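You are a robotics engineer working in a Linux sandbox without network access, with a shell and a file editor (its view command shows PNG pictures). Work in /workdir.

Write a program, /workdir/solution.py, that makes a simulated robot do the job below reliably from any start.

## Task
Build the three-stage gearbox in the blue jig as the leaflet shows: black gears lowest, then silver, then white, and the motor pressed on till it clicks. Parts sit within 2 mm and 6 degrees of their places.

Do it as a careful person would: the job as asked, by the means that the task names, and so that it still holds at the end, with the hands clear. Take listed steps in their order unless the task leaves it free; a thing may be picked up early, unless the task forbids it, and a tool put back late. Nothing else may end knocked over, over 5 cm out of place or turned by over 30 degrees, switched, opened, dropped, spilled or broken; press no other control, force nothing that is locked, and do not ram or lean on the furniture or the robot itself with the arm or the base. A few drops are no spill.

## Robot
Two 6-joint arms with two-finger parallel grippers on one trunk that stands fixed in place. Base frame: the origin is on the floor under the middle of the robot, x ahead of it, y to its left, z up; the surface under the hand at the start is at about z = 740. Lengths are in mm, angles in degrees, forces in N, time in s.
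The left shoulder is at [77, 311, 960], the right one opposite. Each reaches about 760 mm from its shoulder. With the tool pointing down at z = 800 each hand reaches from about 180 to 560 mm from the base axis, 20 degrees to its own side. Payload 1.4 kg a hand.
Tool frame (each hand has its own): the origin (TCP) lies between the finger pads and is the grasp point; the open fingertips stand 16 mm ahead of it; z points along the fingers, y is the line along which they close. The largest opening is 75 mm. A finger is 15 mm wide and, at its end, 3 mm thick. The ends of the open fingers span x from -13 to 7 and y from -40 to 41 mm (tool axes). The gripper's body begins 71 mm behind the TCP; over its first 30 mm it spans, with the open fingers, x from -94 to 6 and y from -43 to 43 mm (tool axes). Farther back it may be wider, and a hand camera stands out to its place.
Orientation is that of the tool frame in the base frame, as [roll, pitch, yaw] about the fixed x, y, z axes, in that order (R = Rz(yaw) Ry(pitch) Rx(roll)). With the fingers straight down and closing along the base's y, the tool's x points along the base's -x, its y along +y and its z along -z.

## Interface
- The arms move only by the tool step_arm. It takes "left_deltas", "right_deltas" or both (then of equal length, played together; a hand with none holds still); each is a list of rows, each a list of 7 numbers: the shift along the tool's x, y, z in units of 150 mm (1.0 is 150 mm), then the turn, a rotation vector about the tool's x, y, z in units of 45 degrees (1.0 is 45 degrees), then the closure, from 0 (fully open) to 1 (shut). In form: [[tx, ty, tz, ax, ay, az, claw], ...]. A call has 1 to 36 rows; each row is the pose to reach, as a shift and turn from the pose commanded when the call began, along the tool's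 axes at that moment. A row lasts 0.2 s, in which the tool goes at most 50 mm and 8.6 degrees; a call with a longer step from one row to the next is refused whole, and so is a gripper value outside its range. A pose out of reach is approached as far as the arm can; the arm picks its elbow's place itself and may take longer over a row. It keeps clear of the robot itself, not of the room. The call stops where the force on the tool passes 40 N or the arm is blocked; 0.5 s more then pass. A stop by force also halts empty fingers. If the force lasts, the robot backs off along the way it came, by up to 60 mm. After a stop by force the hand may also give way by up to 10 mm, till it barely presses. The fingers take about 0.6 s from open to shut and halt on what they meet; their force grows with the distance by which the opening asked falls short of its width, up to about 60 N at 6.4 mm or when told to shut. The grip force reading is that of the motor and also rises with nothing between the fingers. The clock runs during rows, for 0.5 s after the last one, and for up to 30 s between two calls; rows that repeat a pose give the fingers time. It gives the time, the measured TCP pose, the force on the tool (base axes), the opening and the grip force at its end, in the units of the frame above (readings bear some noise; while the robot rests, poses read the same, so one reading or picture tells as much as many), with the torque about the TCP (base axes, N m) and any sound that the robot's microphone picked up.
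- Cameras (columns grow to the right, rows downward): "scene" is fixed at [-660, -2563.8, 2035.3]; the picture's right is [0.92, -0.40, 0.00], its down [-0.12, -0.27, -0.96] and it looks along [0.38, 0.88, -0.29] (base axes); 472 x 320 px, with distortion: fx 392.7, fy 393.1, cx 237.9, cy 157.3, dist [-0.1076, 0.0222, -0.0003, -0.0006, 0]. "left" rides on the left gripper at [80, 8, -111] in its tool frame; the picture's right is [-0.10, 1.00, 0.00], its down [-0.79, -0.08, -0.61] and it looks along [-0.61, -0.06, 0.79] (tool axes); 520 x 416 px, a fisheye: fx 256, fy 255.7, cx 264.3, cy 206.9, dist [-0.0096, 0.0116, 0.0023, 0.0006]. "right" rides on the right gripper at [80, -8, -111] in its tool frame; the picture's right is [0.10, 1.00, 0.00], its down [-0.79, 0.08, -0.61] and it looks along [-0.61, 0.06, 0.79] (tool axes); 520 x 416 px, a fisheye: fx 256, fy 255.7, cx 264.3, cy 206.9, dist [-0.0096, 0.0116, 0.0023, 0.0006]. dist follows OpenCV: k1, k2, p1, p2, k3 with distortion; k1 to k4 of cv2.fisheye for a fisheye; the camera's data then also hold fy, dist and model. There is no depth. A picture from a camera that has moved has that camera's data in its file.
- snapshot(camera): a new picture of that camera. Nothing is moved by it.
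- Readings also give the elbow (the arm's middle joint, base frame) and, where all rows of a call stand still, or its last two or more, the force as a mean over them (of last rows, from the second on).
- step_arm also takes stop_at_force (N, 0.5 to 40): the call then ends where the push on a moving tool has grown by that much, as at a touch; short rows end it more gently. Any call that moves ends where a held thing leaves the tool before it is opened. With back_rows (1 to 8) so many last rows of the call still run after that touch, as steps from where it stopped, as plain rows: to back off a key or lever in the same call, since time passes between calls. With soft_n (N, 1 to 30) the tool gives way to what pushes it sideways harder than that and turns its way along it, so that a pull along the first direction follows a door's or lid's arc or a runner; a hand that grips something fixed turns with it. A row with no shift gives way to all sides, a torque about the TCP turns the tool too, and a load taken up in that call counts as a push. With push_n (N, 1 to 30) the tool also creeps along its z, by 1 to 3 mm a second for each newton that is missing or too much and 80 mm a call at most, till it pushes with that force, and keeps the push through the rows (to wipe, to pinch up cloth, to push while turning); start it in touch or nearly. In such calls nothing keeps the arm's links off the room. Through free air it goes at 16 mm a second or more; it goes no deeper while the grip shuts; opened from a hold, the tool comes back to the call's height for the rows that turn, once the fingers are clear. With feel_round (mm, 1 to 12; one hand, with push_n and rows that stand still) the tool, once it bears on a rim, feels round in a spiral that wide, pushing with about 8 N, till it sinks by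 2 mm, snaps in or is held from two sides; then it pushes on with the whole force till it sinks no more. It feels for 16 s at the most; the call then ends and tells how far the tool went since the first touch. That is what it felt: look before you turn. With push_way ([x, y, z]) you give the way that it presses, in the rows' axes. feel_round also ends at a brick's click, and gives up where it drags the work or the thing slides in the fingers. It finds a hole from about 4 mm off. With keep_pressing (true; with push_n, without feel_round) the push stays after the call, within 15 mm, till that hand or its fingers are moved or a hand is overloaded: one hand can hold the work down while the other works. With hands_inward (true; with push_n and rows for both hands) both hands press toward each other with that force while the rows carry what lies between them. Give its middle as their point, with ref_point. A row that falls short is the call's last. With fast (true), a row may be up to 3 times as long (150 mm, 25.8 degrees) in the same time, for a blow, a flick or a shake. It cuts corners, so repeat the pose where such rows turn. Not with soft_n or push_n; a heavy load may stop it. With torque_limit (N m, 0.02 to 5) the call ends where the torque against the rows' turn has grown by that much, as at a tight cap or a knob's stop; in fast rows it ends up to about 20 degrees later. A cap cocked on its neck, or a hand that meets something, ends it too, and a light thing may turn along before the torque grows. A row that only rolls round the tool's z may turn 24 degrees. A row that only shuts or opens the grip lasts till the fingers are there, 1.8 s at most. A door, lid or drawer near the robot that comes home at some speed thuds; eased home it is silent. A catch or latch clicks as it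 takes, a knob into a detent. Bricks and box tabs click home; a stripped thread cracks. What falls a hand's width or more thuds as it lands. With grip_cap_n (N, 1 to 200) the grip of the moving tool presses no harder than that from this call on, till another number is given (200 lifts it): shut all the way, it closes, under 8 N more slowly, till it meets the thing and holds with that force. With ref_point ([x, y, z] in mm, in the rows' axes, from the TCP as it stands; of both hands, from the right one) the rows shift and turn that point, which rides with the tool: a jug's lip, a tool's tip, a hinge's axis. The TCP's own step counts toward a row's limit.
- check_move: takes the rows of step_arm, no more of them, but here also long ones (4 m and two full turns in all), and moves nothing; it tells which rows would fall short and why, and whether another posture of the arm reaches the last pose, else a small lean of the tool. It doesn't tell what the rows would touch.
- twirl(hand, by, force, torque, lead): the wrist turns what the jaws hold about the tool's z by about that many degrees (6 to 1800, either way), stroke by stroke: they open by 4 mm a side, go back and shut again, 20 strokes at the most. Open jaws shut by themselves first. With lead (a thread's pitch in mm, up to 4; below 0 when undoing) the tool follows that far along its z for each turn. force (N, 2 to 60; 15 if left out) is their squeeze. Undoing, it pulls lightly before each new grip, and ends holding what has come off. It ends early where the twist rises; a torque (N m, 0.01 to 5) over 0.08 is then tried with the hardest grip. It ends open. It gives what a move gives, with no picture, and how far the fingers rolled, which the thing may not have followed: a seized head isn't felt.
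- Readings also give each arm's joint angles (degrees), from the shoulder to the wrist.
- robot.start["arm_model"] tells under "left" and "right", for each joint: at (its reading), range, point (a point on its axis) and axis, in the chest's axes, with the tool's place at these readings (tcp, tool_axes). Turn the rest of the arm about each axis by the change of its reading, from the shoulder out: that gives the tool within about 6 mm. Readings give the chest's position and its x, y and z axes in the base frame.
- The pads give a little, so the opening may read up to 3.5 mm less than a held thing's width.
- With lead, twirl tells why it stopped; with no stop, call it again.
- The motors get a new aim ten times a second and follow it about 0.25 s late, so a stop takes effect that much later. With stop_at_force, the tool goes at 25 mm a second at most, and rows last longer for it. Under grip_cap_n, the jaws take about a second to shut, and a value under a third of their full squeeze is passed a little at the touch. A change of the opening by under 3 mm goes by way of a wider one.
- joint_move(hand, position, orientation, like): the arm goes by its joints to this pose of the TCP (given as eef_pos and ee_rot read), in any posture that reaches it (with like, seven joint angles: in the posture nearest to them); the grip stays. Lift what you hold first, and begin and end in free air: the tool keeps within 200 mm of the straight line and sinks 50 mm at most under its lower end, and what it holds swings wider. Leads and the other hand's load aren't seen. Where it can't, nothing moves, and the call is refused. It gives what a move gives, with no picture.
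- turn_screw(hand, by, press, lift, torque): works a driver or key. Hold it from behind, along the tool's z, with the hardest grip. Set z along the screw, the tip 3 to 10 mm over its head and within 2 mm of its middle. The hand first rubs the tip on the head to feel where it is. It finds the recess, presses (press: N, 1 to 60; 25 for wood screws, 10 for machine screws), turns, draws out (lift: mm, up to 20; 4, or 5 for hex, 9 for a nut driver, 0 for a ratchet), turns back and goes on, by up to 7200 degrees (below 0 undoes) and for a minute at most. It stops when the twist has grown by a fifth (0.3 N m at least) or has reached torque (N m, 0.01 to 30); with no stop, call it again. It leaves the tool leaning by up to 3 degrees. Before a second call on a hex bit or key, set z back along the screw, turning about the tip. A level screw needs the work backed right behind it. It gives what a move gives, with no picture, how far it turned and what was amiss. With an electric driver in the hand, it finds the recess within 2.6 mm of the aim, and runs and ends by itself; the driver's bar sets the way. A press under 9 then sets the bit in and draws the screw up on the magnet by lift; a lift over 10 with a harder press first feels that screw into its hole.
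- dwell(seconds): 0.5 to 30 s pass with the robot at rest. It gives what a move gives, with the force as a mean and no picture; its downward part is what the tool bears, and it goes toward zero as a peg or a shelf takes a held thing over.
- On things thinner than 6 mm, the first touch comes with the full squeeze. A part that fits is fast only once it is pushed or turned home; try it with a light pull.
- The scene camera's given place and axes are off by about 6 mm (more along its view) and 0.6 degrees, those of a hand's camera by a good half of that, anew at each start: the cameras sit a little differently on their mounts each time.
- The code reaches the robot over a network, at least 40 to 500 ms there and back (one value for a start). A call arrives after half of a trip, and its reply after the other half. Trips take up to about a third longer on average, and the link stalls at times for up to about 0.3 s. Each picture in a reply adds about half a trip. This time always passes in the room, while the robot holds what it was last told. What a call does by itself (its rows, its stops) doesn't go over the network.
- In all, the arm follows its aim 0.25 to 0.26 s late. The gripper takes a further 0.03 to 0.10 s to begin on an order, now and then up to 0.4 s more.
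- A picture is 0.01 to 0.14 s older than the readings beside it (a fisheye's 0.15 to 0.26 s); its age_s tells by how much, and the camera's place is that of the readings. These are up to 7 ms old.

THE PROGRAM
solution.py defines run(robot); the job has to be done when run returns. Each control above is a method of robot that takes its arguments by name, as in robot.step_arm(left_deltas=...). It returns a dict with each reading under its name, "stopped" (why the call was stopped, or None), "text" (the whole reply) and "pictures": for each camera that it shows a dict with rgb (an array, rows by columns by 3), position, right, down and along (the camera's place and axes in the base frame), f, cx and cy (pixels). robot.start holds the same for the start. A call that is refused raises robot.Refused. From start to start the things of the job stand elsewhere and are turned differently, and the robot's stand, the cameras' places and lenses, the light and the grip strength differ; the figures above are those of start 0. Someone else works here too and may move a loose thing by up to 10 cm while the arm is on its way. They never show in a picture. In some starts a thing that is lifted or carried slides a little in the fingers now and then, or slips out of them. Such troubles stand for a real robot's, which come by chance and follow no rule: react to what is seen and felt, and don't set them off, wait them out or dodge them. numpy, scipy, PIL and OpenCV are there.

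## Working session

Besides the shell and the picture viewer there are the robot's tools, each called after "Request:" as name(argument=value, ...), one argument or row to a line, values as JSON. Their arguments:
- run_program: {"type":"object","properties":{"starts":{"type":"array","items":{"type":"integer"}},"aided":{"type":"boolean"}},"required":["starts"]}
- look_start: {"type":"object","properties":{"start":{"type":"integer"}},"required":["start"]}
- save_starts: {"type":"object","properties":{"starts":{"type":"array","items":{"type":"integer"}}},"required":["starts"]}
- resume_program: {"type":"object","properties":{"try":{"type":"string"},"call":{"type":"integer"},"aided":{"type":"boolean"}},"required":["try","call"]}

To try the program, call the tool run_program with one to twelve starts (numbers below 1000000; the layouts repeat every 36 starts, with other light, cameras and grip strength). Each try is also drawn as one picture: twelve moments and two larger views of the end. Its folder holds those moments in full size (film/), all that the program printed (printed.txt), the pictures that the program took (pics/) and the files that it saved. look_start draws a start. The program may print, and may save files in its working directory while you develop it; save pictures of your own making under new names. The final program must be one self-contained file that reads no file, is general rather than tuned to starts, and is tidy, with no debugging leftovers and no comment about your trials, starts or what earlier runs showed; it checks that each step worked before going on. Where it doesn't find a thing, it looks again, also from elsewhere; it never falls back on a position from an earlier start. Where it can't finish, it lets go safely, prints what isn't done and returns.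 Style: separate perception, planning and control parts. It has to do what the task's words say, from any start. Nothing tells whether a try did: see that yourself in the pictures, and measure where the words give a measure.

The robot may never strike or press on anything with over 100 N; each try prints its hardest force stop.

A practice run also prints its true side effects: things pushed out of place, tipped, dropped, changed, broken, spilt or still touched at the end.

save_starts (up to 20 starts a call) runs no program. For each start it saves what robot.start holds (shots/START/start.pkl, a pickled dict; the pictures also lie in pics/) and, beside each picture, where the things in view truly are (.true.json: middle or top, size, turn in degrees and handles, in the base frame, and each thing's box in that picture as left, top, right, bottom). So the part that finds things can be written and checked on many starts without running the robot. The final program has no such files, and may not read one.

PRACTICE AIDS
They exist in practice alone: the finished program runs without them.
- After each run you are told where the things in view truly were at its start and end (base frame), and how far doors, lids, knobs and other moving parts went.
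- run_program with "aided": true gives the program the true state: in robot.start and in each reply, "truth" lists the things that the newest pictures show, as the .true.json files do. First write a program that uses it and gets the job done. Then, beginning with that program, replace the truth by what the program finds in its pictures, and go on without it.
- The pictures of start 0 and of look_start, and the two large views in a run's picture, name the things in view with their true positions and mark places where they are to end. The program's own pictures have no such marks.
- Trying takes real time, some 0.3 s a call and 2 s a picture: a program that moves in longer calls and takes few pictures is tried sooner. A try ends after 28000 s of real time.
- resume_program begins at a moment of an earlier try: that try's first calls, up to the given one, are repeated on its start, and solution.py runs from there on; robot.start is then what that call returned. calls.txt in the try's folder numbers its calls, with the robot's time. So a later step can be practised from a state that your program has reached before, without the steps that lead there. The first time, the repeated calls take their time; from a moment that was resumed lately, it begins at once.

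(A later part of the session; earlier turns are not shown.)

```bash
cd /workdir; cat src/25_search.py src/30_space.py
```

```text
def attitudes(kind, tilts):
    """The ways in which a kind of thing can stand upright or at some tilts, as rotations."""
    upright = [turn('z', yaw) for yaw in kind.yaws(15 if kind.period == 180 else 360)]
    return upright + [turn('z', way) @ turn('y', tilt) @ turn('z', yaw) for tilt in tilts
                      for way in range(0, 180 if tilt == 90 else 360, 30) for yaw in kind.yaws(45 if kind.period == 180 else 360)]


@dataclass(eq=False)
class Guess:
    """A thing that may lie in a picture, its gain in all pictures, and its gain for each pixel."""
    thing: Thing
    sight: Sight
    gain: float = 0.0
    density: float = 0.0
    rivals: list = None

    @property
    def upright(self):
        return tilt_of(self.thing.pose) < 5


class Finder:
    """Finds things in pictures by trying their shapes on the colours that nothing else explains."""
    LEAST_DENSITY, SURE_SUPPORT, TILT_DOUBT = 0.7, 0.62, 0.9
    ANY_TILT = range(15, 91, 15)

    def __init__(self, bench, pictures):
        self.bench, self.sights = bench, [Sight(picture) for picture in pictures]
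        bench.table.widen(np.vstack([sight.mat_points() for sight in self.sights]))
        for sight in self.sights:
            sight.keep_within(bench.table)
        loose = bench.loose_parts()
        for thing in bench.things:
            if thing not in loose:
                self.explain(thing)
        for part in loose:
            if self.gone(part):
                bench.forget(part)
        for part in bench.loose_parts():
            self.explain(part)

    def explain(self, thing):
        for sight in self.sights:
            sight.explain(thing)

    def gone(self, part):
        """Whether a part is missing from a place that is in plain view."""
        gain = covered = 0
        for sight in self.sights:
            picture = sight.picture
            if length(part.middle() - picture.eye) < 300 and picture.shows(apply(part.pose, part.kind.shape.rims), 5).all():
                match = sight.match(part, int(8 / picture.pixel_size(part.middle())))
                gain, covered = gain + match[0], covered + match[1]
        return covered > 60 and gain < 0.1 * covered

    def rested(self, kind, attitude, picture, pixel):
        """A thing that rests in an attitude with its middle at a pixel."""
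        middle = apply(attitude, kind.shape.middle)
        above = middle[2] - apply(attitude, kind.shape.rims)[:, 2].min()
        point = picture.at_height(pixel, TABLE + 3 + above)
        point = picture.at_height(pixel, self.bench.floor(point) + above)
        return Thing(kind, shift(*(point - middle)) @ attitude)

    def guesses(self, kinds):
        """Lays each kind upright on each patch, and keeps one guess of a kind for each place."""
        materials = {piece.material for kind in kinds for piece in kind.shape.pieces} - {'mirror'}
        options = []
        for sight in self.sights:
            for pixel, area, span in sight.blobs(materials):
                scale = sight.picture.pixel_size(sight.picture.at_height(pixel, TABLE + 15))
                for kind in kinds:
                    if area * scale ** 2 > 0.7 * min(kind.shape.radius, 45) ** 2:
                        gain, covered, middle = sight.match(self.rested(kind, np.eye(4), sight.picture, pixel), span // 2 + 2)
                        if gain > 0.1 * covered > 0:
                            options.append(Guess(self.rested(kind, np.eye(4), sight.picture, middle), sight, gain))
        kept = []
        for guess in sorted(options, key=lambda option: -option.gain):
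            thing = guess.thing
            if not any(other.thing.kind is thing.kind and length(other.thing.middle() - thing.middle()) < 10 for other in kept):
                kept.append(guess)
        return kept

    def weigh(self, guess):
        gain, covered = np.sum([sight.match(guess.thing, 2)[:2] for sight in self.sights], 0)
        guess.gain, guess.density = gain, gain / (covered + 10)

    def try_attitudes(self, guess, tilts):
        """The guess in the attitude that fits best, with the next best ones as its rivals."""
        kind, picture = guess.thing.kind, guess.sight.picture
        pixel = picture.project(guess.thing.middle())
        slack = int(0.3 * kind.shape.radius / picture.pixel_size(guess.thing.middle())) + 1
        options = []
        for attitude in attitudes(kind, tilts):
            gain, _, middle = guess.sight.match(self.rested(kind, attitude, picture, pixel), slack)
            options.append(Guess(self.rested(kind, attitude, picture, middle), guess.sight, gain))
        options.sort(key=lambda option: -option.gain)
        options = [o for o in options if o.upright][:2] + [o for o in options if not o.upright][:4]
        for option in options:
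            self.weigh(option)
            option.rivals = options
        return max(options, key=lambda option: option.gain * (1 if option.upright else self.TILT_DOUBT))

    def find(self, kinds):
        """Adds the things of those kinds that are seen and not yet known, the surest first. Returns their guesses."""
        kinds = [kind for kind in kinds if self.bench.lacks(kind)]
        guesses, found = self.guesses(kinds) if kinds else [], []
        for guess in guesses:
            self.weigh(guess)
        while guesses:
            guess = max(guesses, key=lambda option: option.gain)
            guesses.remove(guess)
            if not self.bench.lacks(guess.thing.kind) or self.bench.overlaps(guess.thing) or self.bench.doubts(guess.thing):
                continue
            if not guess.rivals:
                guesses.append(self.try_attitudes(guess, guess.thing.kind.tilts))
            elif guess.density > self.LEAST_DENSITY and (guess.thing.kind is not PLANET or self.outlined(guess)):
                self.adopt(guess.thing, Bench.UPRIGHT if guess.upright else Bench.ASKEW)
                found.append(guess)
                for other in guesses:
                    if length(other.thing.middle() - guess.thing.middle()) < 100:
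                        self.weigh(other)
        return found

    def outlined(self, guess):
        """Whether a guess has sharp edges, which a shadow lacks."""
        prior, others = np.diag([1.5, 1.5, 1, 1, 1, 1]) ** 2, self.bench.around(guess.thing)
        return any(fit_edges(guess.sight.picture, rival.thing, prior, others).support > 0.6 for rival in (guess, *guess.rivals[:2]))

    def adopt(self, thing, spread):
        thing.shade = np.percentile(np.concatenate([sight.shades(thing) for sight in self.sights] + [[0]]), 60)
        self.bench.add(thing, spread)
        self.explain(thing)

    def find_parts(self):
        return self.find(LARGE_PARTS) + self.find(SMALL_PARTS)

    def find_near(self, kind, point):
        """Adds the part of a kind that lies close to a point, if there is one. Its edges decide how it lies."""
        sight, picture = self.sights[0], self.sights[0].picture
        thing = self.rested(kind, np.eye(4), picture, picture.project(point))
        pixel = sight.match(thing, int(18 / picture.pixel_size(point)))[2]
        options = []
        for tilts, spread in ((kind.tilts, Bench.TILTED), (self.ANY_TILT if kind.period else (), Bench.ASKEW)):
            guess = self.try_attitudes(Guess(self.rested(kind, np.eye(4), picture, pixel), sight), tilts)
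            if guess.density > self.LEAST_DENSITY and not any(option[0] > self.SURE_SUPPORT for option in options):
                options += [self.sharpen(rival, Bench.UPRIGHT if rival.upright else spread)
                            for rival in guess.rivals if rival.gain > 0.8 * guess.gain]
        if options:
            _, part, spread = max(options, key=lambda option: option[0])
            if not self.bench.overlaps(part):
                self.adopt(part, spread)
                if self.bench.observe(picture, part):
                    return part
                self.bench.forget(part)
        return None

    def sharpen(self, guess, spread):
        """Turns a guess's ears or pins onto the picture. Returns how well its edges fit, the part and the spread."""
        bench, picture = self.bench, guess.sight.picture
        part = bench.add(guess.thing, spread)
        fit = bench.fit(picture, part)
        if part.kind.period:
            found = Thing(part.kind, fit.pose)
            yaw = pin_yaw(picture, found) if part.kind.period == 120 else ear_yaw(picture, found, bench.around(part))
            part.place = fit.pose @ turn('z', yaw)
            fit = bench.fit(picture, part)
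        bench.forget(part)
        return fit.support * (1 if guess.upright else self.TILT_DOUBT * (tilt_of(fit.pose) > 6)), part, spread

    def find_flat(self, kind, material, half_sizes, yaws, offset=0.0):
        """Finds a large thing by the rectangle of its colour on the table, offset along its x."""
        cell, low = 5, np.array([100, -900])
        grid = np.dstack([*np.mgrid[low[0]:1100:cell, low[1]:900:cell], np.full((1000 // cell, 1800 // cell), TABLE + 3)])
        total, weight = np.zeros(grid.shape[:2]), np.full(grid.shape[:2], 0.3)
        for sight in self.sights:
            pixels = np.float32(sight.picture.project(grid))
            total += cv2.remap(sight.gain(material) / Sight.MOST_GAIN, pixels, None, cv2.INTER_NEAREST)
            weight += cv2.remap(np.float32(sight.open), pixels, None, cv2.INTER_NEAREST)
        reach = int(length(half_sizes) / cell) + 8
        around = np.dstack(np.mgrid[-reach:reach + 1, -reach:reach + 1]) * cell
        options = []
        for yaw in yaws:
            beyond = (abs(around @ turn('z', yaw)[:2, :2]) - half_sizes).max(2)
            pattern = np.float32(np.where(beyond < 0, 1, -1) * (abs(beyond) < 24))
            scores = cv2.filter2D(np.float32(total / weight), -1, pattern, borderType=cv2.BORDER_CONSTANT) / abs(pattern).sum()
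            options.append((scores.max(), yaw, low + cell * np.array(np.unravel_index(scores.argmax(), scores.shape))))
        score, yaw, point = max(options, key=lambda option: option[0])
        if score > 0.2:
            thing = self.bench.add(Thing(kind, shift(*point, TABLE) @ turn('z', yaw) @ shift(-offset)), [5, 5, .3, .03, .03, 2])
            for sight in sorted(self.sights, key=lambda sight: length(sight.picture.eye - thing.middle()))[:3]:
                if kind is not LEAFLET:
                    self.bench.observe(sight.picture, thing)
            self.explain(thing)

    def find_fixtures(self, jig):
        """Finds what stands about besides the parts. The kit plate lies square to the jig."""
        yaw = heading(jig.pose[:3, 0])
        for kind, *description in ((KIT_PLATE, 'cream', (137, 101), yaw + np.arange(-4, 5, 2)),
                                   (TRAY, 'blue', (100, 80), range(0, 180, 3)),
                                   (LEAFLET, 'paper', (70, 210), range(-30, 31, 2), -26)):
            if self.bench.lacks(kind):
                self.find_flat(kind, *description)


# ================================================================ planning

@functools.lru_cache(None)
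def hand_balls(opening):
    """The hand as balls in the tool frame: rows of x, y, z and radius."""
    balls = []
    for z in (15.5, 12.5, 9, 5, 0, -6, -13, -21, -30, -40):
        far, thick = max(-3 - 1.2 * (Gripper.TIP - z), -66), 3 + 0.42 * (Gripper.TIP - z)
        radius = min(0.5 + 0.15 * (Gripper.TIP - z), thick / 2)
        for x in np.linspace(far + radius, 7 - radius, int((7 - far) / (2.5 + 1.3 * radius)) + 2):
            for y in {radius, thick - radius}:
                balls += [(x, side * (opening / 2 + y), z, radius) for side in (-1, 1)]
    half = max(45, opening / 2 + 42)
    balls += [(x, y, z, 14) for x in (-85, -60, -35, -8) for y in np.linspace(14 - half, half - 14, 6) for z in (-54, -80)]
    balls += [(-44, 0, z, 42) for z in (-110, -140, -170)]
    return np.array(balls + [(82, y, -115, 16) for y in (-8, 8)] + [(x, 0, -125, 14) for x in (15, 40, 60)])


def arm_balls(chain, q):
    """The links from the shoulder to the wrist as balls in the base frame, for many postures."""
    frames = chain.frames(q)
    joints = [f[..., :3, 3] for f in frames[1:5]]
    centres = [a + (b - a) * t for a, b in zip(joints, joints[1:]) for t in (0, .25, .5, .75)] + [joints[-1]]
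    centres = np.stack(centres, -2)
    return np.concatenate([centres, np.full(centres.shape[:-1] + (1,), 48.0)], -1)


def placed(balls, poses):
    """Balls moved by each of many poses."""
    centres = balls[:, :3] @ poses[:, :3, :3].transpose(0, 2, 1) + poses[:, None, :3, 3]
    return np.concatenate([centres, np.broadcast_to(balls[:, 3:], centres.shape[:2] + (1,))], -1)


def clearance(balls, things, limit=30.0):
    """The least distance of each set of balls from the table and the things, up to a limit."""
    flat = balls.reshape(-1, 4)
    gap = np.minimum(flat[:, 2] - flat[:, 3] - TABLE, limit)
    low, high = flat[:, :3].min(0) - flat[:, 3].max() - limit, flat[:, :3].max(0) + flat[:, 3].max() + limit
    for thing in things:
        shape, pose = thing.kind.shape, thing.pose
        rims = apply(pose, shape.rims)
        if (rims.max(0) > low).all() and (rims.min(0) < high).all():
            outside = np.maximum(rims.min(0) - flat[:, :3], flat[:, :3] - rims.max(0))
            near = np.maximum(np.maximum(outside[:, 0], outside[:, 1]), outside[:, 2]) - flat[:, 3] < gap
            gap[near] = np.minimum(gap[near], shape.distance(apply(inverse(pose), flat[near, :3])) - flat[near, 3])
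    return gap.reshape(balls.shape[:-1]).min(-1)


def hand_pose(chain, azimuth, radius, z, pitch, roll=0.0):
    """A tool pose in the arm's own polar terms; pitch leans the fingers outward."""
    return shift(*chain.base[:2]) @ turn('z', azimuth) @ shift(radius, 0, z) @ turn('y', 180 - pitch) @ turn('z', -roll)


def grasp_pose(angle, pitch, lowest):
    """The tool's pose in a part's frame: closing level across its axis, the fingertips reaching
    down to lowest."""
    pitch = np.asarray(pitch, float)
    beside = 4.5 * np.clip(1 - pitch / 50, 0, 1)
    raised = 10 * np.sin(np.maximum(-pitch, 0) * RAD)
    return turn('z', angle) @ shift(-beside, 0, lowest + raised) @ turn('y', 180 - pitch) @ shift(*-Gripper.CORNER)
```

```bash
cd /workdir; cat src/31_planner.py src/40_arm.py
```

```text
@dataclass
class Plan:
    """Which arm takes a part, the tool's pose in the part's frame, and the pose at which the
    part is to be set down for a better grip, if it is."""
    cost: float
    arm: object
    grasp: np.ndarray
    relay: np.ndarray = None


class Planner:
    """Rates hand poses by reach, posture and clearance, and chooses grasps and routes by that."""
    ANGLES, PITCHES = np.arange(0, 360, 10), np.array([-24, -17, -10, 0, 8, 15, 22, 29, 36, 42, 47, 51, 62, 75, 90])
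    PICK_GAP, RELEASE_GAP = 14, 8
    OUT_OF_QUESTION = 150

    def __init__(self, bench, arms):
        self.bench, self.arms = bench, arms
        self.grasps = {kind: grasp_pose(*np.meshgrid(self.ANGLES, self.PITCHES), kind.grip_height) for kind in PARTS}
        self.fouling = {kind: self.fouls(kind) for kind in PARTS}

    def fouls(self, kind):
        """The cost of each grasp for coming near the part itself elsewhere than at the pads."""
        grasps = shift(z=TABLE + 100) @ self.grasps[kind]
        balls = placed(hand_balls(kind.width + 8), grasps.reshape(-1, 4, 4))
        gap = clearance(balls, [Thing(kind, shift(z=TABLE + 100))], 4).reshape(grasps.shape[:2])
        return np.where(gap > 1.5, (4 - gap) ** 2 / 2, np.inf)

    def obstacles(self, but=None):
        return [thing for thing in self.bench.things if thing is not but and not thing.holder] + [Thing(STAND, np.eye(4))]

    def posture_costs(self, tools, precise, only=None):
        """The cost of tool poses for each arm. Fitting a part wants a bent elbow and a steep view."""
        costs = []
        for arm in [only] if only else self.arms:
            foot = inverse(arm.sensor.foot())
            q, above = arm.chain.solve(foot @ tools), arm.chain.solve(foot @ shift(z=45) @ tools)
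            margin = np.minimum(arm.chain.margin(q), arm.chain.margin(above))
            lean = 180 - tilt_of(tools)
            cost = (q[..., 4] / 30) ** 2 + (q[..., 5] / 65) ** 2 + (np.maximum(22 - margin, 0) / 5) ** 2
            cost += (np.maximum(lean - 38, 0) / 8) ** 2 + (np.maximum(30 - q[..., 2], 0) / 8) ** 2
            if precise:
                cost += ((lean - 10) / 11) ** 2 + (np.maximum(48 - q[..., 2], 0) / 8) ** 2
            costs.append(np.where(margin > 4, cost, np.inf))
        return np.array(costs)

    def costs(self, tools, part, opening, precise=False, only=None):
        """The cost of tool poses for each arm, with the fingers that far open."""
        costs = self.posture_costs(tools, precise, only)
        worth = costs.min(0) < min(costs.min() + 90, self.OUT_OF_QUESTION)
        crowding = np.full(worth.shape, np.inf)
        if worth.any():
            balls = placed(hand_balls(min(opening, Gripper.WIDEST)), tools[worth])
            gap = clearance(balls, self.obstacles(part), 2)
            wanted = np.clip(1.5 + 0.3 * (Gripper.TIP - hand_balls(0)[:, 2]), 0, 8)
            padded = placed(hand_balls(min(opening, Gripper.WIDEST)), shift(z=4) @ tools[worth])
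            padded[..., 3] += wanted + 3
            crowding[worth] = (clearance(padded, self.obstacles(part), 0) / 2.5) ** 2 + 6 * np.maximum(1 - gap, 0) ** 2
        return costs + crowding

    @staticmethod
    def best_turn(kind, costs):
        """For each grasp angle, the least cost over the turns that leave the part looking the same."""
        return np.min([np.roll(costs, -k, -1) for k in range(0, 36, int(kind.period) // 10 or 1)], 0)

    def plan(self, part, goal, relays=0):
        """The best way to take a part to a goal pose; each relay so far makes another dearer."""
        kind, grasps = part.kind, self.grasps[part.kind]
        pick = self.costs(part.pose @ grasps, part, kind.width + self.PICK_GAP) + self.fouling[kind]
        pick += np.array([length(part.pose[:3, 3] - arm.tool()[:3, 3]) > 120 for arm in self.arms])[:, None, None]
        fit = self.best_turn(kind, self.costs(shift(z=3) @ goal @ grasps, part, kind.width + self.RELEASE_GAP, True) + self.fouling[kind])
        plans = [self.cheapest(kind, pick + fit)]
        detour = (12 if kind in (SPINDLE, MOTOR) else 6) * (1 + 2 * relays)
        if plans[0].cost > pick.min() + fit.min() + detour:
            plans += self.relays(part, pick, fit, detour)
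        if tilt_of(part.pose) > 10 and not min(plan.cost for plan in plans) < pick.min() + 40:
            plans += self.hauls(part, pick, fit, 4 * detour)
        best = min(plans, key=lambda plan: plan.cost)
        if not best.cost < self.OUT_OF_QUESTION:
            raise Setback(f'no grasp reaches the {kind.name}')
        return best

    def cheapest(self, kind, costs, relay=None):
        arm, pitch, angle = np.unravel_index(costs.argmin(), costs.shape)
        return Plan(costs.min(), self.arms[arm], self.grasps[kind][pitch, angle], relay)

    def free_spots(self, part):
        """Places on the bare mat with room for a part."""
        spots = np.dstack(np.mgrid[260:680:40, -400:401:40]).reshape(-1, 2)
        balls = np.c_[spots, np.full(len(spots), TABLE + 10), np.zeros(len(spots))]
        room = np.min([other.kind.shape.distance(apply(inverse(other.pose), balls[:, :3] - (0, 0, 8)))
                       for other in self.obstacles(part)], 0)
        return spots[np.minimum(room, self.bench.table.margin(spots) - 30) > part.kind.shape.radius + 22]

    def relays(self, part, pick, fit, detour):
        """Plans that set the part down where another grasp, or the other arm, can take over."""
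        kind, grasps = part.kind, self.grasps[part.kind]
        rolled = (np.arange(36)[:, None] + np.arange(36)) % 36

        def plan_for(spot, there):
            there = there[..., rolled].transpose(2, 0, 1, 3)
            totals = (there + pick).min((1, 2, 3)) + (there + fit).min((1, 2, 3))
            yaw = totals.argmin()
            plan = self.cheapest(kind, there[yaw] + pick, spot @ turn('z', self.ANGLES[yaw]))
            plan.cost = totals[yaw] + detour
            return plan

        spots = [shift(*spot, TABLE) for spot in self.free_spots(part)]
        spots.sort(key=lambda spot: plan_for(spot, self.posture_costs(spot @ grasps, False)).cost)
        return [plan_for(spot, self.costs(spot @ grasps, part, kind.width + self.PICK_GAP)) for spot in spots[:6]]

    def hauls(self, part, pick, fit, detour):
        """Plans that take a toppled part, as it lies, to where it can be taken up better."""
        kind, grasps = part.kind, self.grasps[part.kind]
        lying = shift(*-part.middle()[:2], -self.bench.floor(part.middle()) + TABLE) @ part.pose

        def plan_for(pose, there):
            plan = self.cheapest(kind, there + pick, pose)
            plan.cost += (there + fit).min() + detour
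            return plan

        spots = sorted(self.free_spots(part), key=lambda spot: min(length(spot - arm.chain.base[:2]) for arm in self.arms))
        poses = [shift(*spot) @ turn('z', yaw) @ lying for spot in spots[:60:6] for yaw in self.ANGLES[::3]]
        poses.sort(key=lambda pose: plan_for(pose, self.posture_costs(pose @ grasps, False) + self.fouling[kind]).cost)
        return [plan_for(pose, self.costs(pose @ grasps, part, kind.width + self.PICK_GAP)) for pose in poses[:8]]

    def best_pose(self, arm, part, poses, precise):
        """Of some poses for a held part, the one that suits its arm best."""
        costs = self.costs(poses @ inverse(part.place), part, part.kind.width + self.RELEASE_GAP, precise, arm)
        if not costs.min() < self.OUT_OF_QUESTION:
            raise Setback(f'the {part.kind.name} lies badly in the hand')
        return poses[costs.argmin()]

    def spare_pose(self, arm, part):
        """A place on the mat where a held part can be set down."""
        poses = shift(*self.free_spots(part).T, TABLE + 3)[:, None] @ turn('z', self.ANGLES[::2])
        poses = poses.reshape(-1, 4, 4)
        poses = poses[self.posture_costs(poses @ inverse(part.place), False, arm)[0].argsort()[:200]]
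        return shift(z=-3) @ self.best_pose(arm, part, poses, False)

    def view(self, arm, point, distance, roll=0, pitch=10, off_axis=10):
        """A posture whose camera sees a point from a distance, at an angle off the tool's axis."""
        for lean in range(pitch, pitch + 45, 5):
            tool = turn('z', heading(point - arm.chain.base)) @ turn('y', 180 - lean) @ turn('z', -roll)
            seen = arm.sensor.mount[:3, 3] + distance * turn('y', -off_axis)[:3, 2]
            tool = shift(*point) @ tool @ shift(*-seen)
            q = arm.chain.solve(tool)
            if arm.chain.margin(q) > 8 and tool[2, 3] > TABLE + 110 and self.gaps(arm, [q, q])[0].min() > 25:
                return q
        return None

    def gaps(self, arm, postures):
        """The clearance of an arm and its load along a joint path, and the tool's travel along it."""
        true = [arm.sensor.true_angles(q) for q in postures]
        path = np.vstack([np.linspace(a, b, int(3 * arm.rows_needed(a, b)) + 2) for a, b in zip(true, true[1:])])
        tools = arm.sensor.foot() @ arm.chain.tool(path)
        balls = [hand_balls(round(max(arm.opening, arm.asked_opening)))]
        for part in self.bench.things:
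            if part.holder is arm.sensor:
                balls.append(np.pad(apply(part.place, part.kind.shape.rims[::2]), ((0, 0), (0, 1))))
        obstacles = self.obstacles()
        gaps = np.minimum(clearance(placed(np.vstack(balls), tools), obstacles), clearance(arm_balls(arm.chain, path), obstacles))
        return gaps, np.r_[0, np.cumsum(length(np.diff(tools[:, :3, 3], axis=0)))]

    @staticmethod
    def lifted(arm, q, height, back):
        """A posture with the tool at a height and drawn back toward the shoulder; None if there is none."""
        tool = arm.chain.tool(q)
        outward = (tool[:3, 3] - arm.chain.base) * (1, 1, 0)
        for further in range(0, 120, 10):
            q = arm.chain.solve(shift(*(-(back + further) * outward / length(outward))[:2], height - tool[2, 3]) @ tool)
            if arm.chain.margin(q) > 6:
                return q
        return None

    def route(self, arm, goal):
        """Joint waypoints to a posture that keep clear of everything; the ends may lie close to things."""
        top = arm.chain.tool(np.array([arm.q, goal]))[:, 2, 3].max()
        routes = [[goal]] + [[self.lifted(arm, q, top + lift, back) for q in (arm.q, goal)] + [goal]
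                             for lift, back in ((0, 0), (30, 0), (60, 0), (100, 0), (60, 60), (140, 30), (120, 110), (200, 60))]
        options = []
        for waypoints in routes:
            waypoints = [q for q in waypoints if q is not None]
            gaps, travel = self.gaps(arm, [arm.q] + waypoints)
            wanted = np.minimum(np.minimum(gaps[0] + 0.2 * travel, gaps[-1] + 0.2 * (travel[-1] - travel)) - 2, 26)
            options.append((np.max(wanted - gaps), waypoints))
            if options[-1][0] <= 0:
                break
        lack, waypoints = min(options, key=lambda option: option[0])
        if lack > 18:
            raise Setback('there is no clear way for the arm')
        return waypoints


# ================================================================ control

class Drive:
    """What an arm's motors have been told, and how far they rest behind it.

    A joint stops short by its friction, against the way it last went, and sags under the load
    in the hand. Both are learnt from the moves, and so is the command itself, which the robot
    changes when a move is stopped or falls short.
    """
    STIFFNESS = np.array([80, 76, 76, 11, 10, 10])
    SAG = np.array([0, -.13, -.12, 0, 0, 0])
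    SCATTER = np.array([.15, .35, .5, .3, .2, .15])

    def __init__(self, chain, q):
        self.chain, self.command = chain, q.copy()
        self.friction, self.mass = np.array([.38, 1.38, .88, .68, .6, .68]), 0.0
        self.belief = Belief()
        self.belief.reset(self, np.diag([.1] * 6 + [0] * 7) ** 2)

    def correct(self, change):
        self.friction = self.friction + change[:6]
        self.command = self.command - change[6:12]
        self.mass += change[12]

    def sag(self, q):
        """The lag of each joint under one kilogram in the hand."""
        lever = self.chain.jacobian(q, self.chain.tool(q)[:3, 3])[2] / RAD / 1000
        return 9.81 * lever / self.STIFFNESS / RAD

    def aim(self, q, direction=0):
        """The command under which joints that go in a direction come to rest at q."""
        return q + self.friction * direction + self.SAG + self.mass * self.sag(q)

    def learn(self, q, direction, lead):
        """Learns from where joints came to rest, under a command that led the present one."""
        went = direction != 0
        rows = np.c_[np.diag(direction), np.eye(6), self.sag(q)]
        residual = np.clip(self.command + lead - self.aim(q, direction), -2.5, 2.5)
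        self.belief.update(rows[went], residual[went], np.diag(self.SCATTER[went] ** 2))

    def load(self, mass):
        self.mass = mass
        self.belief.fade(self, slice(12, 13), np.zeros(1), (0.15 * mass) ** 2)

    def lose_track(self, q):
        self.command = self.aim(q)
        self.belief.fade(self, slice(6, 12), np.zeros(6), self.friction ** 2)


class Arm:
    """Moves one arm by joint paths, and leaves its motors slack within their friction."""
    ROW_SHIFT, ROW_TURN, MOST_ROWS = 46.0, 8.0, 36
    PULSE_START, PULSE_GAIN = np.array([.72, 1.6, 1.1, .8, .78, .75]), 0.7
    PULSE_SCATTER = np.array([.12, .3, .35, .09, .07, .1])

    def __init__(self, robot, name, belief):
        self.robot, self.name = robot, name
        self.side = 1 if name == 'left' else -1
        model = robot.start['arm_model'][name]
        self.chain = Chain(model, np.round(robot.start['chest position']))
        self.q, self.play = self.chain.angles(model['at']), np.zeros(6)
        mount = inverse(self.stated_tool(robot.start)) @ Picture.stated_pose(robot.start['pictures'][name])
        self.sensor = Sensor(self.chain, self.q, mount, belief)
        self.drive = Drive(self.chain, self.q)
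        self.pulse_start = np.tile(self.PULSE_START, (2, 1))
        self.dip_lack, self.asked_opening, self.clicked = 0.2, Gripper.WIDEST, False
        self.read(robot.start)

    def stated_tool(self, reply):
        roll, pitch, yaw = reply[self.name + '_ee_rot']
        return shift(*reply[self.name + '_eef_pos']) @ turn('z', yaw) @ turn('y', pitch) @ turn('x', roll)

    def read(self, reply, direction=np.zeros(6)):
        """Takes the angles from a reply, sharpened by the finer reading of the tool's pose."""
        self.reply = reply
        self.opening, self.squeeze = reply[self.name + '_gripper_width'], reply[self.name + '_finger_force']
        q, tool = self.chain.angles(reply[self.name + '_joint angles']), self.stated_tool(reply)
        weights = np.array([.4] * 3 + [.7] * 3)
        jacobian = self.chain.jacobian(q, tool[:3, 3]) * weights[:, None]
        error = difference(tool, self.chain.tool(q)) * weights
        q = q + np.linalg.solve(jacobian.T @ jacobian + np.eye(6), jacobian.T @ error)
        crossed = (q - self.q) * (abs(q - self.q) > 0.12) / Sensor.HALF_PLAY
        self.play = np.where(direction, direction, np.clip(self.play + crossed, -1, 1))
        self.q = q
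        self.sensor.moved_to(q, self.play)

    def tool(self):
        """Where the tool truly is."""
        return self.sensor.present_tool()

    def picture(self):
        """A picture taken once the joints have stopped creeping."""
        for _ in range(3):
            before = self.tool()
            self.read(self.robot.dwell(seconds=0.5))
            if length((self.tool() - before)[:3, 3]) < 0.8:
                break
        return Picture(self.robot.snapshot(camera=self.name)['pictures'][self.name], self.sensor, self.opening)

    def rows_needed(self, start, end):
        poses = self.chain.tool(np.linspace(start, end, 5))
        steps = np.array([difference(b, a) for a, b in zip(poses, poses[1:])])
        return 4 * max(length(steps[:, :3]).max() / self.ROW_SHIFT, length(steps[:, 3:]).max() / self.ROW_TURN)

    def send(self, commands, direction=np.zeros(6), **options):
        """Plays joint commands, one a row, with more rows between those that lie far apart."""
        rows = [self.drive.command]
        for command in commands:
            count = max(1, int(np.ceil(self.rows_needed(rows[-1], command))))
            rows += list(np.linspace(rows[-1], command, count + 1)[1:])
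        closure = float(np.clip(1 - self.asked_opening / Gripper.WIDEST, 0, 1))
        for first in range(1, len(rows), self.MOST_ROWS):
            part = np.array(rows[first:first + self.MOST_ROWS])
            poses = inverse(self.chain.tool(self.drive.command)) @ self.chain.tool(part)
            deltas = [[*map(float, difference(p, np.eye(4)) / np.repeat([150, 45], 3)), closure] for p in poses]
            reply = self.robot.step_arm(**{self.name + '_deltas': deltas}, **options)
            self.clicked |= 'click' in reply['text']
            self.drive.command = part[-1]
            self.read(reply, direction)
            if reply['stopped'] or 'out of reach' in reply['text']:
                self.drive.lose_track(self.q)
                raise Setback(reply['stopped'] or 'a move fell short')

    def follow(self, path, rest=1, free=True):
        """Goes through joint angles, one set a row. Moves in free air teach the drive."""
        commands, previous = [], self.q
        direction, travel = np.zeros(6), np.zeros(6)
        for q in path:
            travel = np.where((q - previous) * travel < 0, 0, travel) + q - previous
            direction = np.where(abs(travel) > 0.1, np.sign(travel), direction)
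            if not commands:
                commands.append(self.drive.aim(self.q, direction))
            commands.append(self.drive.aim(q, direction))
            previous = q
        if abs(path[-1] - self.q).max() > 10:
            self.pulse_start[:] = self.PULSE_START
        lead = direction * self.drive.friction
        direction = direction * (abs(travel) > 0.8)
        self.send(commands + commands[-1:] * rest + [commands[-1] - lead], direction)
        if free and direction.any():
            self.drive.learn(self.q, direction, lead)

    def move(self, *waypoints, speed=0.9, **options):
        """Goes through joint waypoints, gently at the start and at the end."""
        points = np.array([self.q, *waypoints])
        marks = np.cumsum([0] + [self.rows_needed(a, b) + 1e-6 for a, b in zip(points, points[1:])])
        ramp = 3
        count = max(2, int(np.ceil(marks[-1] / speed + ramp - 1)))
        pace = np.minimum(np.minimum(np.arange(count) + 1, count - np.arange(count) - .5), ramp)
        progress = np.cumsum(pace) / pace.sum() * marks[-1]
        self.follow(np.array([np.interp(progress, marks, joint) for joint in points.T]).T, **options)

    def aim(self, tool):
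        """The motor angles for a true pose of the tool, approached from here."""
        travel = self.sensor.solve(tool, self.play) - self.q
        return self.sensor.solve(tool, np.where(abs(travel) > 0.15, np.sign(travel), self.play))

    def glide(self, goal, speed=0.5, **options):
        """Takes the tool to a pose along a straight line."""
        tool = self.tool()
        twist = difference(goal, tool)
        count = int(length(twist[:3]) / 15) + 1
        self.move(*[self.aim(nudged(tool, twist * (k + 1) / count)) for k in range(count)], speed=speed, **options)

    def error(self, goal, point):
        """The twist about a point that would take the tool to a pose."""
        tool = self.tool()
        return carried(point - tool[:3, 3]) @ difference(goal, tool)

    def best_step(self, error, jacobian):
        """The step of those joints whose gain is worth their scatter."""
        scatter = (self.PULSE_SCATTER * length(jacobian.T)) ** 2
        options = [(error @ error, np.zeros(6))]
        for moving in map(np.array, list(itertools.product((False, True), repeat=6))[1:]):
            step = np.zeros(6)
            step[moving] = np.linalg.lstsq(jacobian[:, moving], error, rcond=None)[0]
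            options.append((length(error - jacobian @ step) ** 2 + scatter @ (moving * (1 + step ** 2)), step))
        return min(options, key=lambda option: option[0])[1]

    def settle(self, goal, point, weights, tolerance, tries=7):
        """Brings the tool close to a pose by short pulses, which break a joint loose for a small
        step. The weights turn a twist about the point into a distance; returns what is left."""
        for _ in range(tries):
            error = weights @ self.error(goal, point)
            step = self.best_step(error, weights @ self.chain.jacobian(self.q, point))
            if length(error) < tolerance or not step.any():
                break
            way = np.sign(step)
            wanted = self.q + step + abs(way) * (way - self.play) * Sensor.HALF_PLAY
            if abs(step).max() > 1.2:
                self.move(wanted, speed=0.1)
                continue
            entry = (way > 0).astype(int), np.arange(6)
            pulse = self.drive.aim(self.q) + way * self.pulse_start[entry] + step / self.PULSE_GAIN
            self.send([pulse, pulse, self.drive.aim(wanted)])
            self.pulse_start[entry] += way * np.clip(wanted - self.q, -0.35, 0.35)
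        return length(weights @ self.error(goal, point))

    def poise(self, goal, point, height, weights, tolerance, tries):
        """Brings a point in the hand onto the arc along which the shoulder alone would lower the
        tool to a pose, about that height above it. Returns how far off the arc it stays."""
        arc = self.chain.jacobian(self.q, point)[:, 1]
        arc = arc / arc[2]
        start = nudged(goal, carried(goal[:3, 3] - point) @ arc * height)
        if length(self.error(start, point)[:3]) > 5:
            point = apply(start @ inverse(self.tool()), point)
            self.glide(start, 0.15)
        across = np.eye(6) - np.outer(arc * (1, 1, 0, 1, 1, 1), np.eye(6)[2])
        return self.settle(start, point, np.diag(weights) @ across, tolerance, tries)

    def dip(self, point, depth, free=False):
        """Lowers a point in the hand by the shoulder alone. Friction holds the other joints, so
        the path is known far better than that of a move of all of them."""
        wanted = self.q + np.eye(6)[1] * depth / -self.chain.jacobian(self.q, point)[2, 1]
        step = wanted - self.q + np.eye(6)[1] * self.dip_lack
        self.follow([self.q + step * share for share in (.3, .6, .85, 1)], free=False)
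        if free:
            self.dip_lack += np.clip(0.6 * (wanted - self.q)[1], -0.1, 0.3)

    def press(self, point, force):
        """Presses a point in the hand straight down with a force, and lets off again."""
        torque = -force * self.chain.jacobian(self.q, point)[2] / RAD / 1000
        start = self.drive.aim(self.q, np.eye(6)[1])
        lead = torque / Drive.STIFFNESS / RAD
        self.send([start + lead * share for share in (.3, .6, .85, 1, 1, 1)])
        self.send([self.drive.aim(self.q)])

    def grip(self, opening):
        self.asked_opening = float(np.clip(opening, 0, Gripper.WIDEST))
        self.send([self.drive.command] * 2)
```

```bash
cd /workdir; cat src/50_job.py
```

```text
# ================================================================ the job

@dataclass
class Seat:
    """Where a part belongs, as an offset from the jig or from a part fitted before.

    Coming down, the part meets a pin, a bore or a dowel at each of the entry heights. Once let
    go it may lie beside its place by the play, a twist.
    """
    name: str
    kind: Kind
    base: Thing
    offset: np.ndarray
    entries: tuple
    play: tuple
    colour: str = None

    @property
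    def pose(self):
        return self.base.pose @ self.offset


class Scout:
    """Takes the arms' cameras round the bench."""
    SURVEY = [(0, 310, 0), (-36, 330, 0), (-38, 500, 15), (-10, 500, 15), (20, 500, 15), (36, 310, 0)]
    JIG_VIEWS = [(240, 0, 10, 10), (220, 55, 15, 15), (200, 30, 30, 20), (220, -30, 30, 10), (230, -55, 10, 25), (250, 0, 0, 35)]

    def __init__(self, bench, arms, planner):
        self.bench, self.arms, self.planner = bench, arms, planner

    def park(self, arm):
        goal = arm.chain.solve(hand_pose(arm.chain, 65 * arm.side, 330, 980, 0))
        if abs(arm.q - goal).max() > 5:
            arm.move(*self.planner.route(arm, goal))

    def go(self, arm, q):
        """Takes an arm to a posture, with the other arm out of the way."""
        self.park(self.arms[arm is self.arms[0]])
        arm.move(*self.planner.route(arm, q), rest=2)

    def pictures(self, arm, postures):
        for q in postures:
            if q is not None:
                self.go(arm, q)
                yield arm.picture()

    def survey(self, arm, variant):
        """Pictures of the bench on an arm's side; each variant shows it from other places."""
        swing, roll = 12 * (variant % 3 - (variant % 3 == 2) * 3), 25 * (variant % 2)
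        poses = [hand_pose(arm.chain, (azimuth + swing) * arm.side, radius, TABLE + 190, pitch, roll)
                 for azimuth, radius, pitch in self.SURVEY]
        return list(self.pictures(arm, map(arm.chain.solve, poses)))

    def calibrate(self, arm, jig):
        """Learns an arm's errors, and the jig's place, from views of the jig all round."""
        views = (self.planner.view(arm, jig.middle() + (0, 0, 10), *view) for view in self.JIG_VIEWS)
        return sum(self.bench.observe(picture, jig) for picture in self.pictures(arm, views)) >= 3

    def find_jig(self, pictures):
        """Picks the jig from the pictures one by one, as the cameras do not agree yet."""
        options = []
        for picture in pictures:
            for guess in Finder(self.bench, [picture]).find([JIG]):
                options.append((guess.density * guess.gain, guess.thing.pose))
                self.bench.forget(guess.thing)
        if not options:
            return None
        pose = max(options, key=lambda option: option[0])[1]
        yaw = 90 + wrap(heading(pose[:3, 0]) - 90, 180)
        return self.bench.add(Thing(JIG, shift(*pose[:2, 3], TABLE) @ turn('z', yaw)), [15, 15, .1, .03, .03, 7])

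    def explore(self):
        """Finds the jig, calibrates both arms on it, and finds everything else."""
        for variant in range(3):
            pictures = [picture for arm in self.arms for picture in self.survey(arm, variant)]
            jig = self.find_jig(pictures)
            if jig and all(self.calibrate(arm, jig) for arm in self.arms[::-1]):
                finder = Finder(self.bench, pictures)
                finder.find_fixtures(jig)
                finder.find_parts()
                return jig
            if jig:
                self.bench.forget(jig)
        raise Setback('the jig is not to be found')

    def look_round(self, point, kind):
        """Looks round a point from up to three sides, till no part of a kind is lacking."""
        arm = min(self.arms, key=lambda arm: length(point - arm.chain.base) - 60 * (length(point - arm.tool()[:3, 3]) < 200))
        point = np.r_[point[:2], TABLE]
        for picture in self.pictures(arm, (self.planner.view(arm, point, 290, roll, 5, 5) for roll in (0, 60, -60))):
            Finder(self.bench, [picture]).find_parts()
            if not self.bench.lacks(kind):
                return

    def look_everywhere(self, variant):
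        pictures = [picture for arm in self.arms for picture in self.survey(arm, variant)]
        for part in self.bench.loose_parts():
            self.bench.forget(part)
        Finder(self.bench, pictures).find_parts()


class Fitter:
    """Takes parts from the bench and fits them, one at a time."""
    TRIES, HOVER, SINK = 10, 4.0, 5.0
    PROBES = [(0, 0), (0, 0), (-1.6, 0), (1.6, 0), (0, 1.6), (0, -1.6)]

    def __init__(self, bench, planner, scout, jig):
        self.bench, self.planner, self.scout = bench, planner, scout
        self.stack = [jig]
        self.arm = self.part = None
        self.surveys = 0

    @property
    def holding(self):
        return bool(self.part and self.part.holder)

    def fit(self, seat):
        """Fits a part to its seat, trying again after each setback."""
        setbacks, self.part = 0, None
        for _ in range(self.TRIES):
            try:
                if setbacks:
                    self.recover(regrip=setbacks > 1)
                if not self.holding:
                    setbacks = 0
                    self.fetch(seat)
                return self.insert(seat)
            except Setback as setback:
                print(f'{seat.name}: {setback}')
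                setbacks += 1
        raise Setback(f'the {seat.name} could not be fitted')

    def recover(self, regrip):
        """Backs the working hand off. A part that it does not hold is looked for anew."""
        arm, part = self.arm, self.part
        if not part:
            return
        arm.grip(arm.asked_opening)
        if self.holding and arm.opening < part.kind.width - 4:
            self.let_go(0)
        if arm.tool()[2, 3] < TABLE + 190:
            self.rise(35)
        if self.holding and regrip:
            self.set_down(self.planner.spare_pose(arm, part))
        elif not self.holding:
            self.part = None
            self.bench.forget(part)
            self.scout.look_round(part.middle(), part.kind)

    def rise(self, height, speed=0.25):
        self.arm.glide(shift(z=height) @ self.arm.tool(), speed)

    def candidates(self, seat):
        """The loose parts that may suit a seat. A gear's colour is sure only from close by."""
        def suits(part):
            doubts = {colour: abs(shade - part.shade) for colour, shade in PLANET_SHADES.items()}
            return not seat.colour or doubts[seat.colour] <= (min(doubts.values()) if part.inspected else 0.75)
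        return [part for part in self.bench.loose_parts() if part.kind is seat.kind and suits(part)]

    def choose(self, seat):
        """The loose part for a seat; if none is known, it is looked for."""
        if not self.candidates(seat):
            self.surveys += 1
            self.scout.look_everywhere(self.surveys)
        if not self.candidates(seat):
            raise Setback('it is not to be found')
        shade = PLANET_SHADES.get(seat.colour)
        return min(self.candidates(seat), key=lambda part: length(part.middle() - seat.pose[:3, 3]) +
                   (3000 * max(abs(part.shade - shade), 0.2) if seat.colour else 0))

    def fetch(self, seat):
        """Ends with the part for a seat in a hand, gripped in a way that suits the seat."""
        relays, looked = 0, False
        for _ in range(12):
            if self.part not in self.candidates(seat):
                self.part = None
                self.part, looked = self.choose(seat), False
            part = self.part
            plan = self.planner.plan(part, seat.pose, relays)
            above = shift(z=max(42, part.kind.shape.height - part.kind.grip_height + 22)) @ part.pose @ plan.grasp
            way = difference(above, plan.arm.tool())
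            self.arm = plan.arm
            self.arm.asked_opening = min(part.kind.width + Planner.PICK_GAP, Gripper.WIDEST)
            if not looked or length(way[:3]) > 12 or length(way[3:]) > 12:
                self.scout.go(self.arm, self.arm.aim(above))
            if not looked or length(way[:3]) > 60:
                self.inspect()
                looked = True
                continue
            self.pick(plan.grasp)
            if plan.relay is None:
                return
            self.set_down(plan.relay)
            relays, looked = relays + 1, False
        raise Setback('it could not be taken')

    def inspect(self):
        """Finds the part anew from close by. If it has gone, it is looked for nearby."""
        part, self.part = self.part, None
        self.bench.forget(part)
        self.part = Finder(self.bench, [self.arm.picture()]).find_near(part.kind, part.middle())
        if self.part:
            self.part.inspected = True
        else:
            self.scout.look_round(part.middle(), part.kind)

    def pick(self, grasp):
        arm, part, kind = self.arm, self.part, self.part.kind
        weights = (1, 1, .1, .25, .25, .15)
        arm.poise(part.pose @ grasp, apply(arm.tool(), (0, 0, 10)), 10, weights, 2.5, 1)
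        if not self.bench.observe(arm.picture(), part):
            raise Setback('it is not under the hand')
        for _ in range(4):
            arm.poise(part.pose @ grasp, apply(arm.tool(), (0, 0, 10)), 10, weights, 0.9, 4)
            arm.dip(arm.tool()[:3, 3], (arm.tool() - part.pose @ grasp)[2, 3], free=True)
            if -1.8 < (arm.tool() - part.pose @ grasp)[2, 3] < 1.3:
                break
        arm.grip(kind.width - 6.5)
        if not -3.5 < arm.opening - kind.width < 2:
            arm.grip(kind.width + Planner.PICK_GAP)
            raise Setback('the fingers did not close on it')
        self.bench.take(part, arm.sensor)
        arm.drive.load(kind.mass)
        self.rise(45 if kind is SPINDLE else 30)

    def let_go(self, gap):
        part = self.part
        part.place, part.holder = part.pose, None
        self.arm.drive.load(0)
        self.arm.grip(part.kind.width + gap)

    def set_down(self, pose):
        """Stands the held part on the mat."""
        arm, part = self.arm, self.part
        self.scout.go(arm, arm.aim(shift(z=25) @ pose @ inverse(part.place)))
        self.check_grip(arm.picture())
        arm.poise(pose @ inverse(part.place), part.pose[:3, 3], self.HOVER + 1, (.2, .2, .15, .8, .8, .1), 0.9, 4)
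        arm.dip(part.pose[:3, 3], part.pose[2, 3] - TABLE + self.SINK - 2)
        self.let_go(Planner.PICK_GAP)
        part.place = shift(*part.pose[:2, 3], TABLE) @ turn('z', heading(part.pose[:3, 0]))
        self.bench.belief.reset(part, np.diag(Bench.UPRIGHT ** 2))
        self.rise(part.kind.shape.height - part.kind.grip_height + 20)

    def check_grip(self, picture):
        """Finds the held part in a picture; it may have slid in the fingers."""
        if not self.bench.observe(picture, self.part):
            self.bench.loosen(self.part, [4, .2, 4, .5, 8, .5])
            if not self.bench.observe(picture, self.part):
                raise Setback('it is not seen in the hand')

    def look_at_stack(self):
        picture = self.arm.picture()
        housing = [thing for thing in self.stack[1:] if thing.kind.period == 180]
        discs = [thing for thing in self.stack if thing.kind.period == 120]
        for thing in self.stack[:1] + housing[-1:] + discs[-1:]:
            self.bench.observe(picture, thing)
        return picture

    def insert(self, seat):
        arm, part = self.arm, self.part
        alike = turn('z', np.arange(0, 360, part.kind.period or 10))
        raised = shift(z=5) @ seat.pose
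        part.place = part.place @ inverse(self.planner.best_pose(arm, part, raised @ alike, True)) @ raised
        top = max(apply(thing.pose, thing.kind.shape.rims)[:, 2].max() for thing in self.stack)
        self.scout.go(arm, arm.aim(self.tool_over(seat, top - seat.pose[2, 3] + 12)))
        self.check_grip(self.look_at_stack())
        for entry in seat.entries:
            self.enter(seat, entry)
        arm.glide(self.tool_over(seat, -1), 0.06, free=False)
        if self.height(seat) > 2:
            arm.press(self.tip(), 8)
        if part.kind is MOTOR:
            self.click_on(seat)
        self.let_go(Planner.RELEASE_GAP)
        self.bench.put(part, seat.base, seat.offset, seat.play)
        self.stack.append(part)
        self.rise(part.kind.shape.height - part.kind.grip_height + 22)
        self.check_seat(part, seat)
        return part

    def tool_over(self, seat, height, aside=(0, 0)):
        """The tool's pose that holds the part at a height over its seat."""
        return shift(*aside, height) @ seat.pose @ inverse(self.part.place)

    def height(self, seat):
        return self.part.pose[2, 3] - seat.pose[2, 3]

    def tip(self):
        """The middle of the held part's face that meets the stack."""
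        return apply(self.part.pose, (0, 0, {COVER: 25, MOTOR: 5}.get(self.part.kind, 0)))

    def hover(self, seat, entry, aside):
        """Brings the held part onto the shoulder's arc through an entry."""
        kind = self.part.kind
        tilt = 0.15 + kind.shape.radius / 150
        weights = 1, 1, .15, tilt, tilt, {0: .02, 120: .3, 180: .6}[kind.period]
        if entry == seat.entries[0]:
            self.arm.poise(self.tool_over(seat, entry, aside), self.tip(), self.HOVER, weights, 0.8, 3)
            self.check_grip(self.look_at_stack())
        self.arm.poise(self.tool_over(seat, entry, aside), self.tip(), self.HOVER, weights, 0.45, 6)

    def enter(self, seat, entry):
        """Lowers the held part past an entry. If it stays on top, it is tried a little aside."""
        arm = self.arm
        outward = turn('z', heading(self.tip() - arm.chain.base))[:2, :2]
        fingertips = apply(self.tool_over(seat, 0), (7, 0, Gripper.TIP))[2] - seat.pose[2, 3]
        inside = max(entry - 2.5, entry - fingertips + 1 if self.part.kind is BEARING else 0)
        for probe in self.PROBES:
            self.hover(seat, entry, outward @ probe)
            arm.dip(self.tip(), self.height(seat) - entry + self.SINK)
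            if self.height(seat) > inside:
                arm.press(self.tip(), 5)
            if self.height(seat) < inside:
                return
            self.bench.touch(self.part, seat.base, seat.pose[2, 3] + entry - 0.4)
            self.bench.loosen(seat.base, [.3, .3, 0, 0, 0, 1.5 * (seat.base.kind.period == 120)])
            self.rise(7, 0.1)
        raise Setback('it does not go in')

    def click_on(self, seat):
        self.arm.clicked = False
        for force in (12, 20, 30, 38):
            self.arm.press(self.tip(), force)
            if self.arm.clicked:
                return

    def check_seat(self, part, seat):
        picture = self.look_at_stack()
        fit = self.bench.fit(picture, part, [0, 0, 3, 3, 3, 0])


def build(fitter, jig):
    """The leaflet's steps, in their order. One pin of each disc points away from the robot."""
    snug, pins = (.3, .3, .3, .3, .3, .5), turn('z', -90)
    housing = fitter.fit(Seat('cover', COVER, jig, shift(z=22), (5.5,), snug))
    fitter.fit(Seat('bearing', BEARING, housing, shift(z=29), (5,), snug))
    disc = fitter.fit(Seat('spindle', SPINDLE, housing, shift(z=-9) @ pins, (46,), (.3, .3, .3, .3, .3, 3)))
    for colour, ring, ring_height, planet_height in zip(PLANET_SHADES, RINGS, (34, 18, 15), (64, 79, 94)):
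        if colour != 'black':
            disc = fitter.fit(Seat('carrier', CARRIER, jig, shift(z=planet_height - 14.5) @ pins, (9,), (1, 1, .3, .3, .3, 3)))
        for angle in PIN_ANGLES:
            offset = turn('z', angle) @ shift(PIN_CIRCLE, 0, disc.kind.shape.height - PIN_LENGTH + 1.3)
            fitter.fit(Seat(f'{colour} planet', PLANET, disc, offset, (PIN_LENGTH,), (.4, .4, .3, .3, .3, 1), colour))
        over_planets = TABLE + planet_height + 9.5 - housing.pose[2, 3] - ring_height
        housing = fitter.fit(Seat(ring.name, ring, housing, shift(z=ring_height), (over_planets, 5.5), snug))
    fitter.fit(Seat('motor', MOTOR, housing, shift(z=6), (8.5,), snug))


def run(robot):
    bench = Bench()
    arms = [Arm(robot, name, bench.belief) for name in ('right', 'left')]
    planner = Planner(bench, arms)
    scout = Scout(bench, arms, planner)
    jig = scout.explore()
    build(Fitter(bench, planner, scout, jig), jig)
    for arm in arms:
        scout.park(arm)
```

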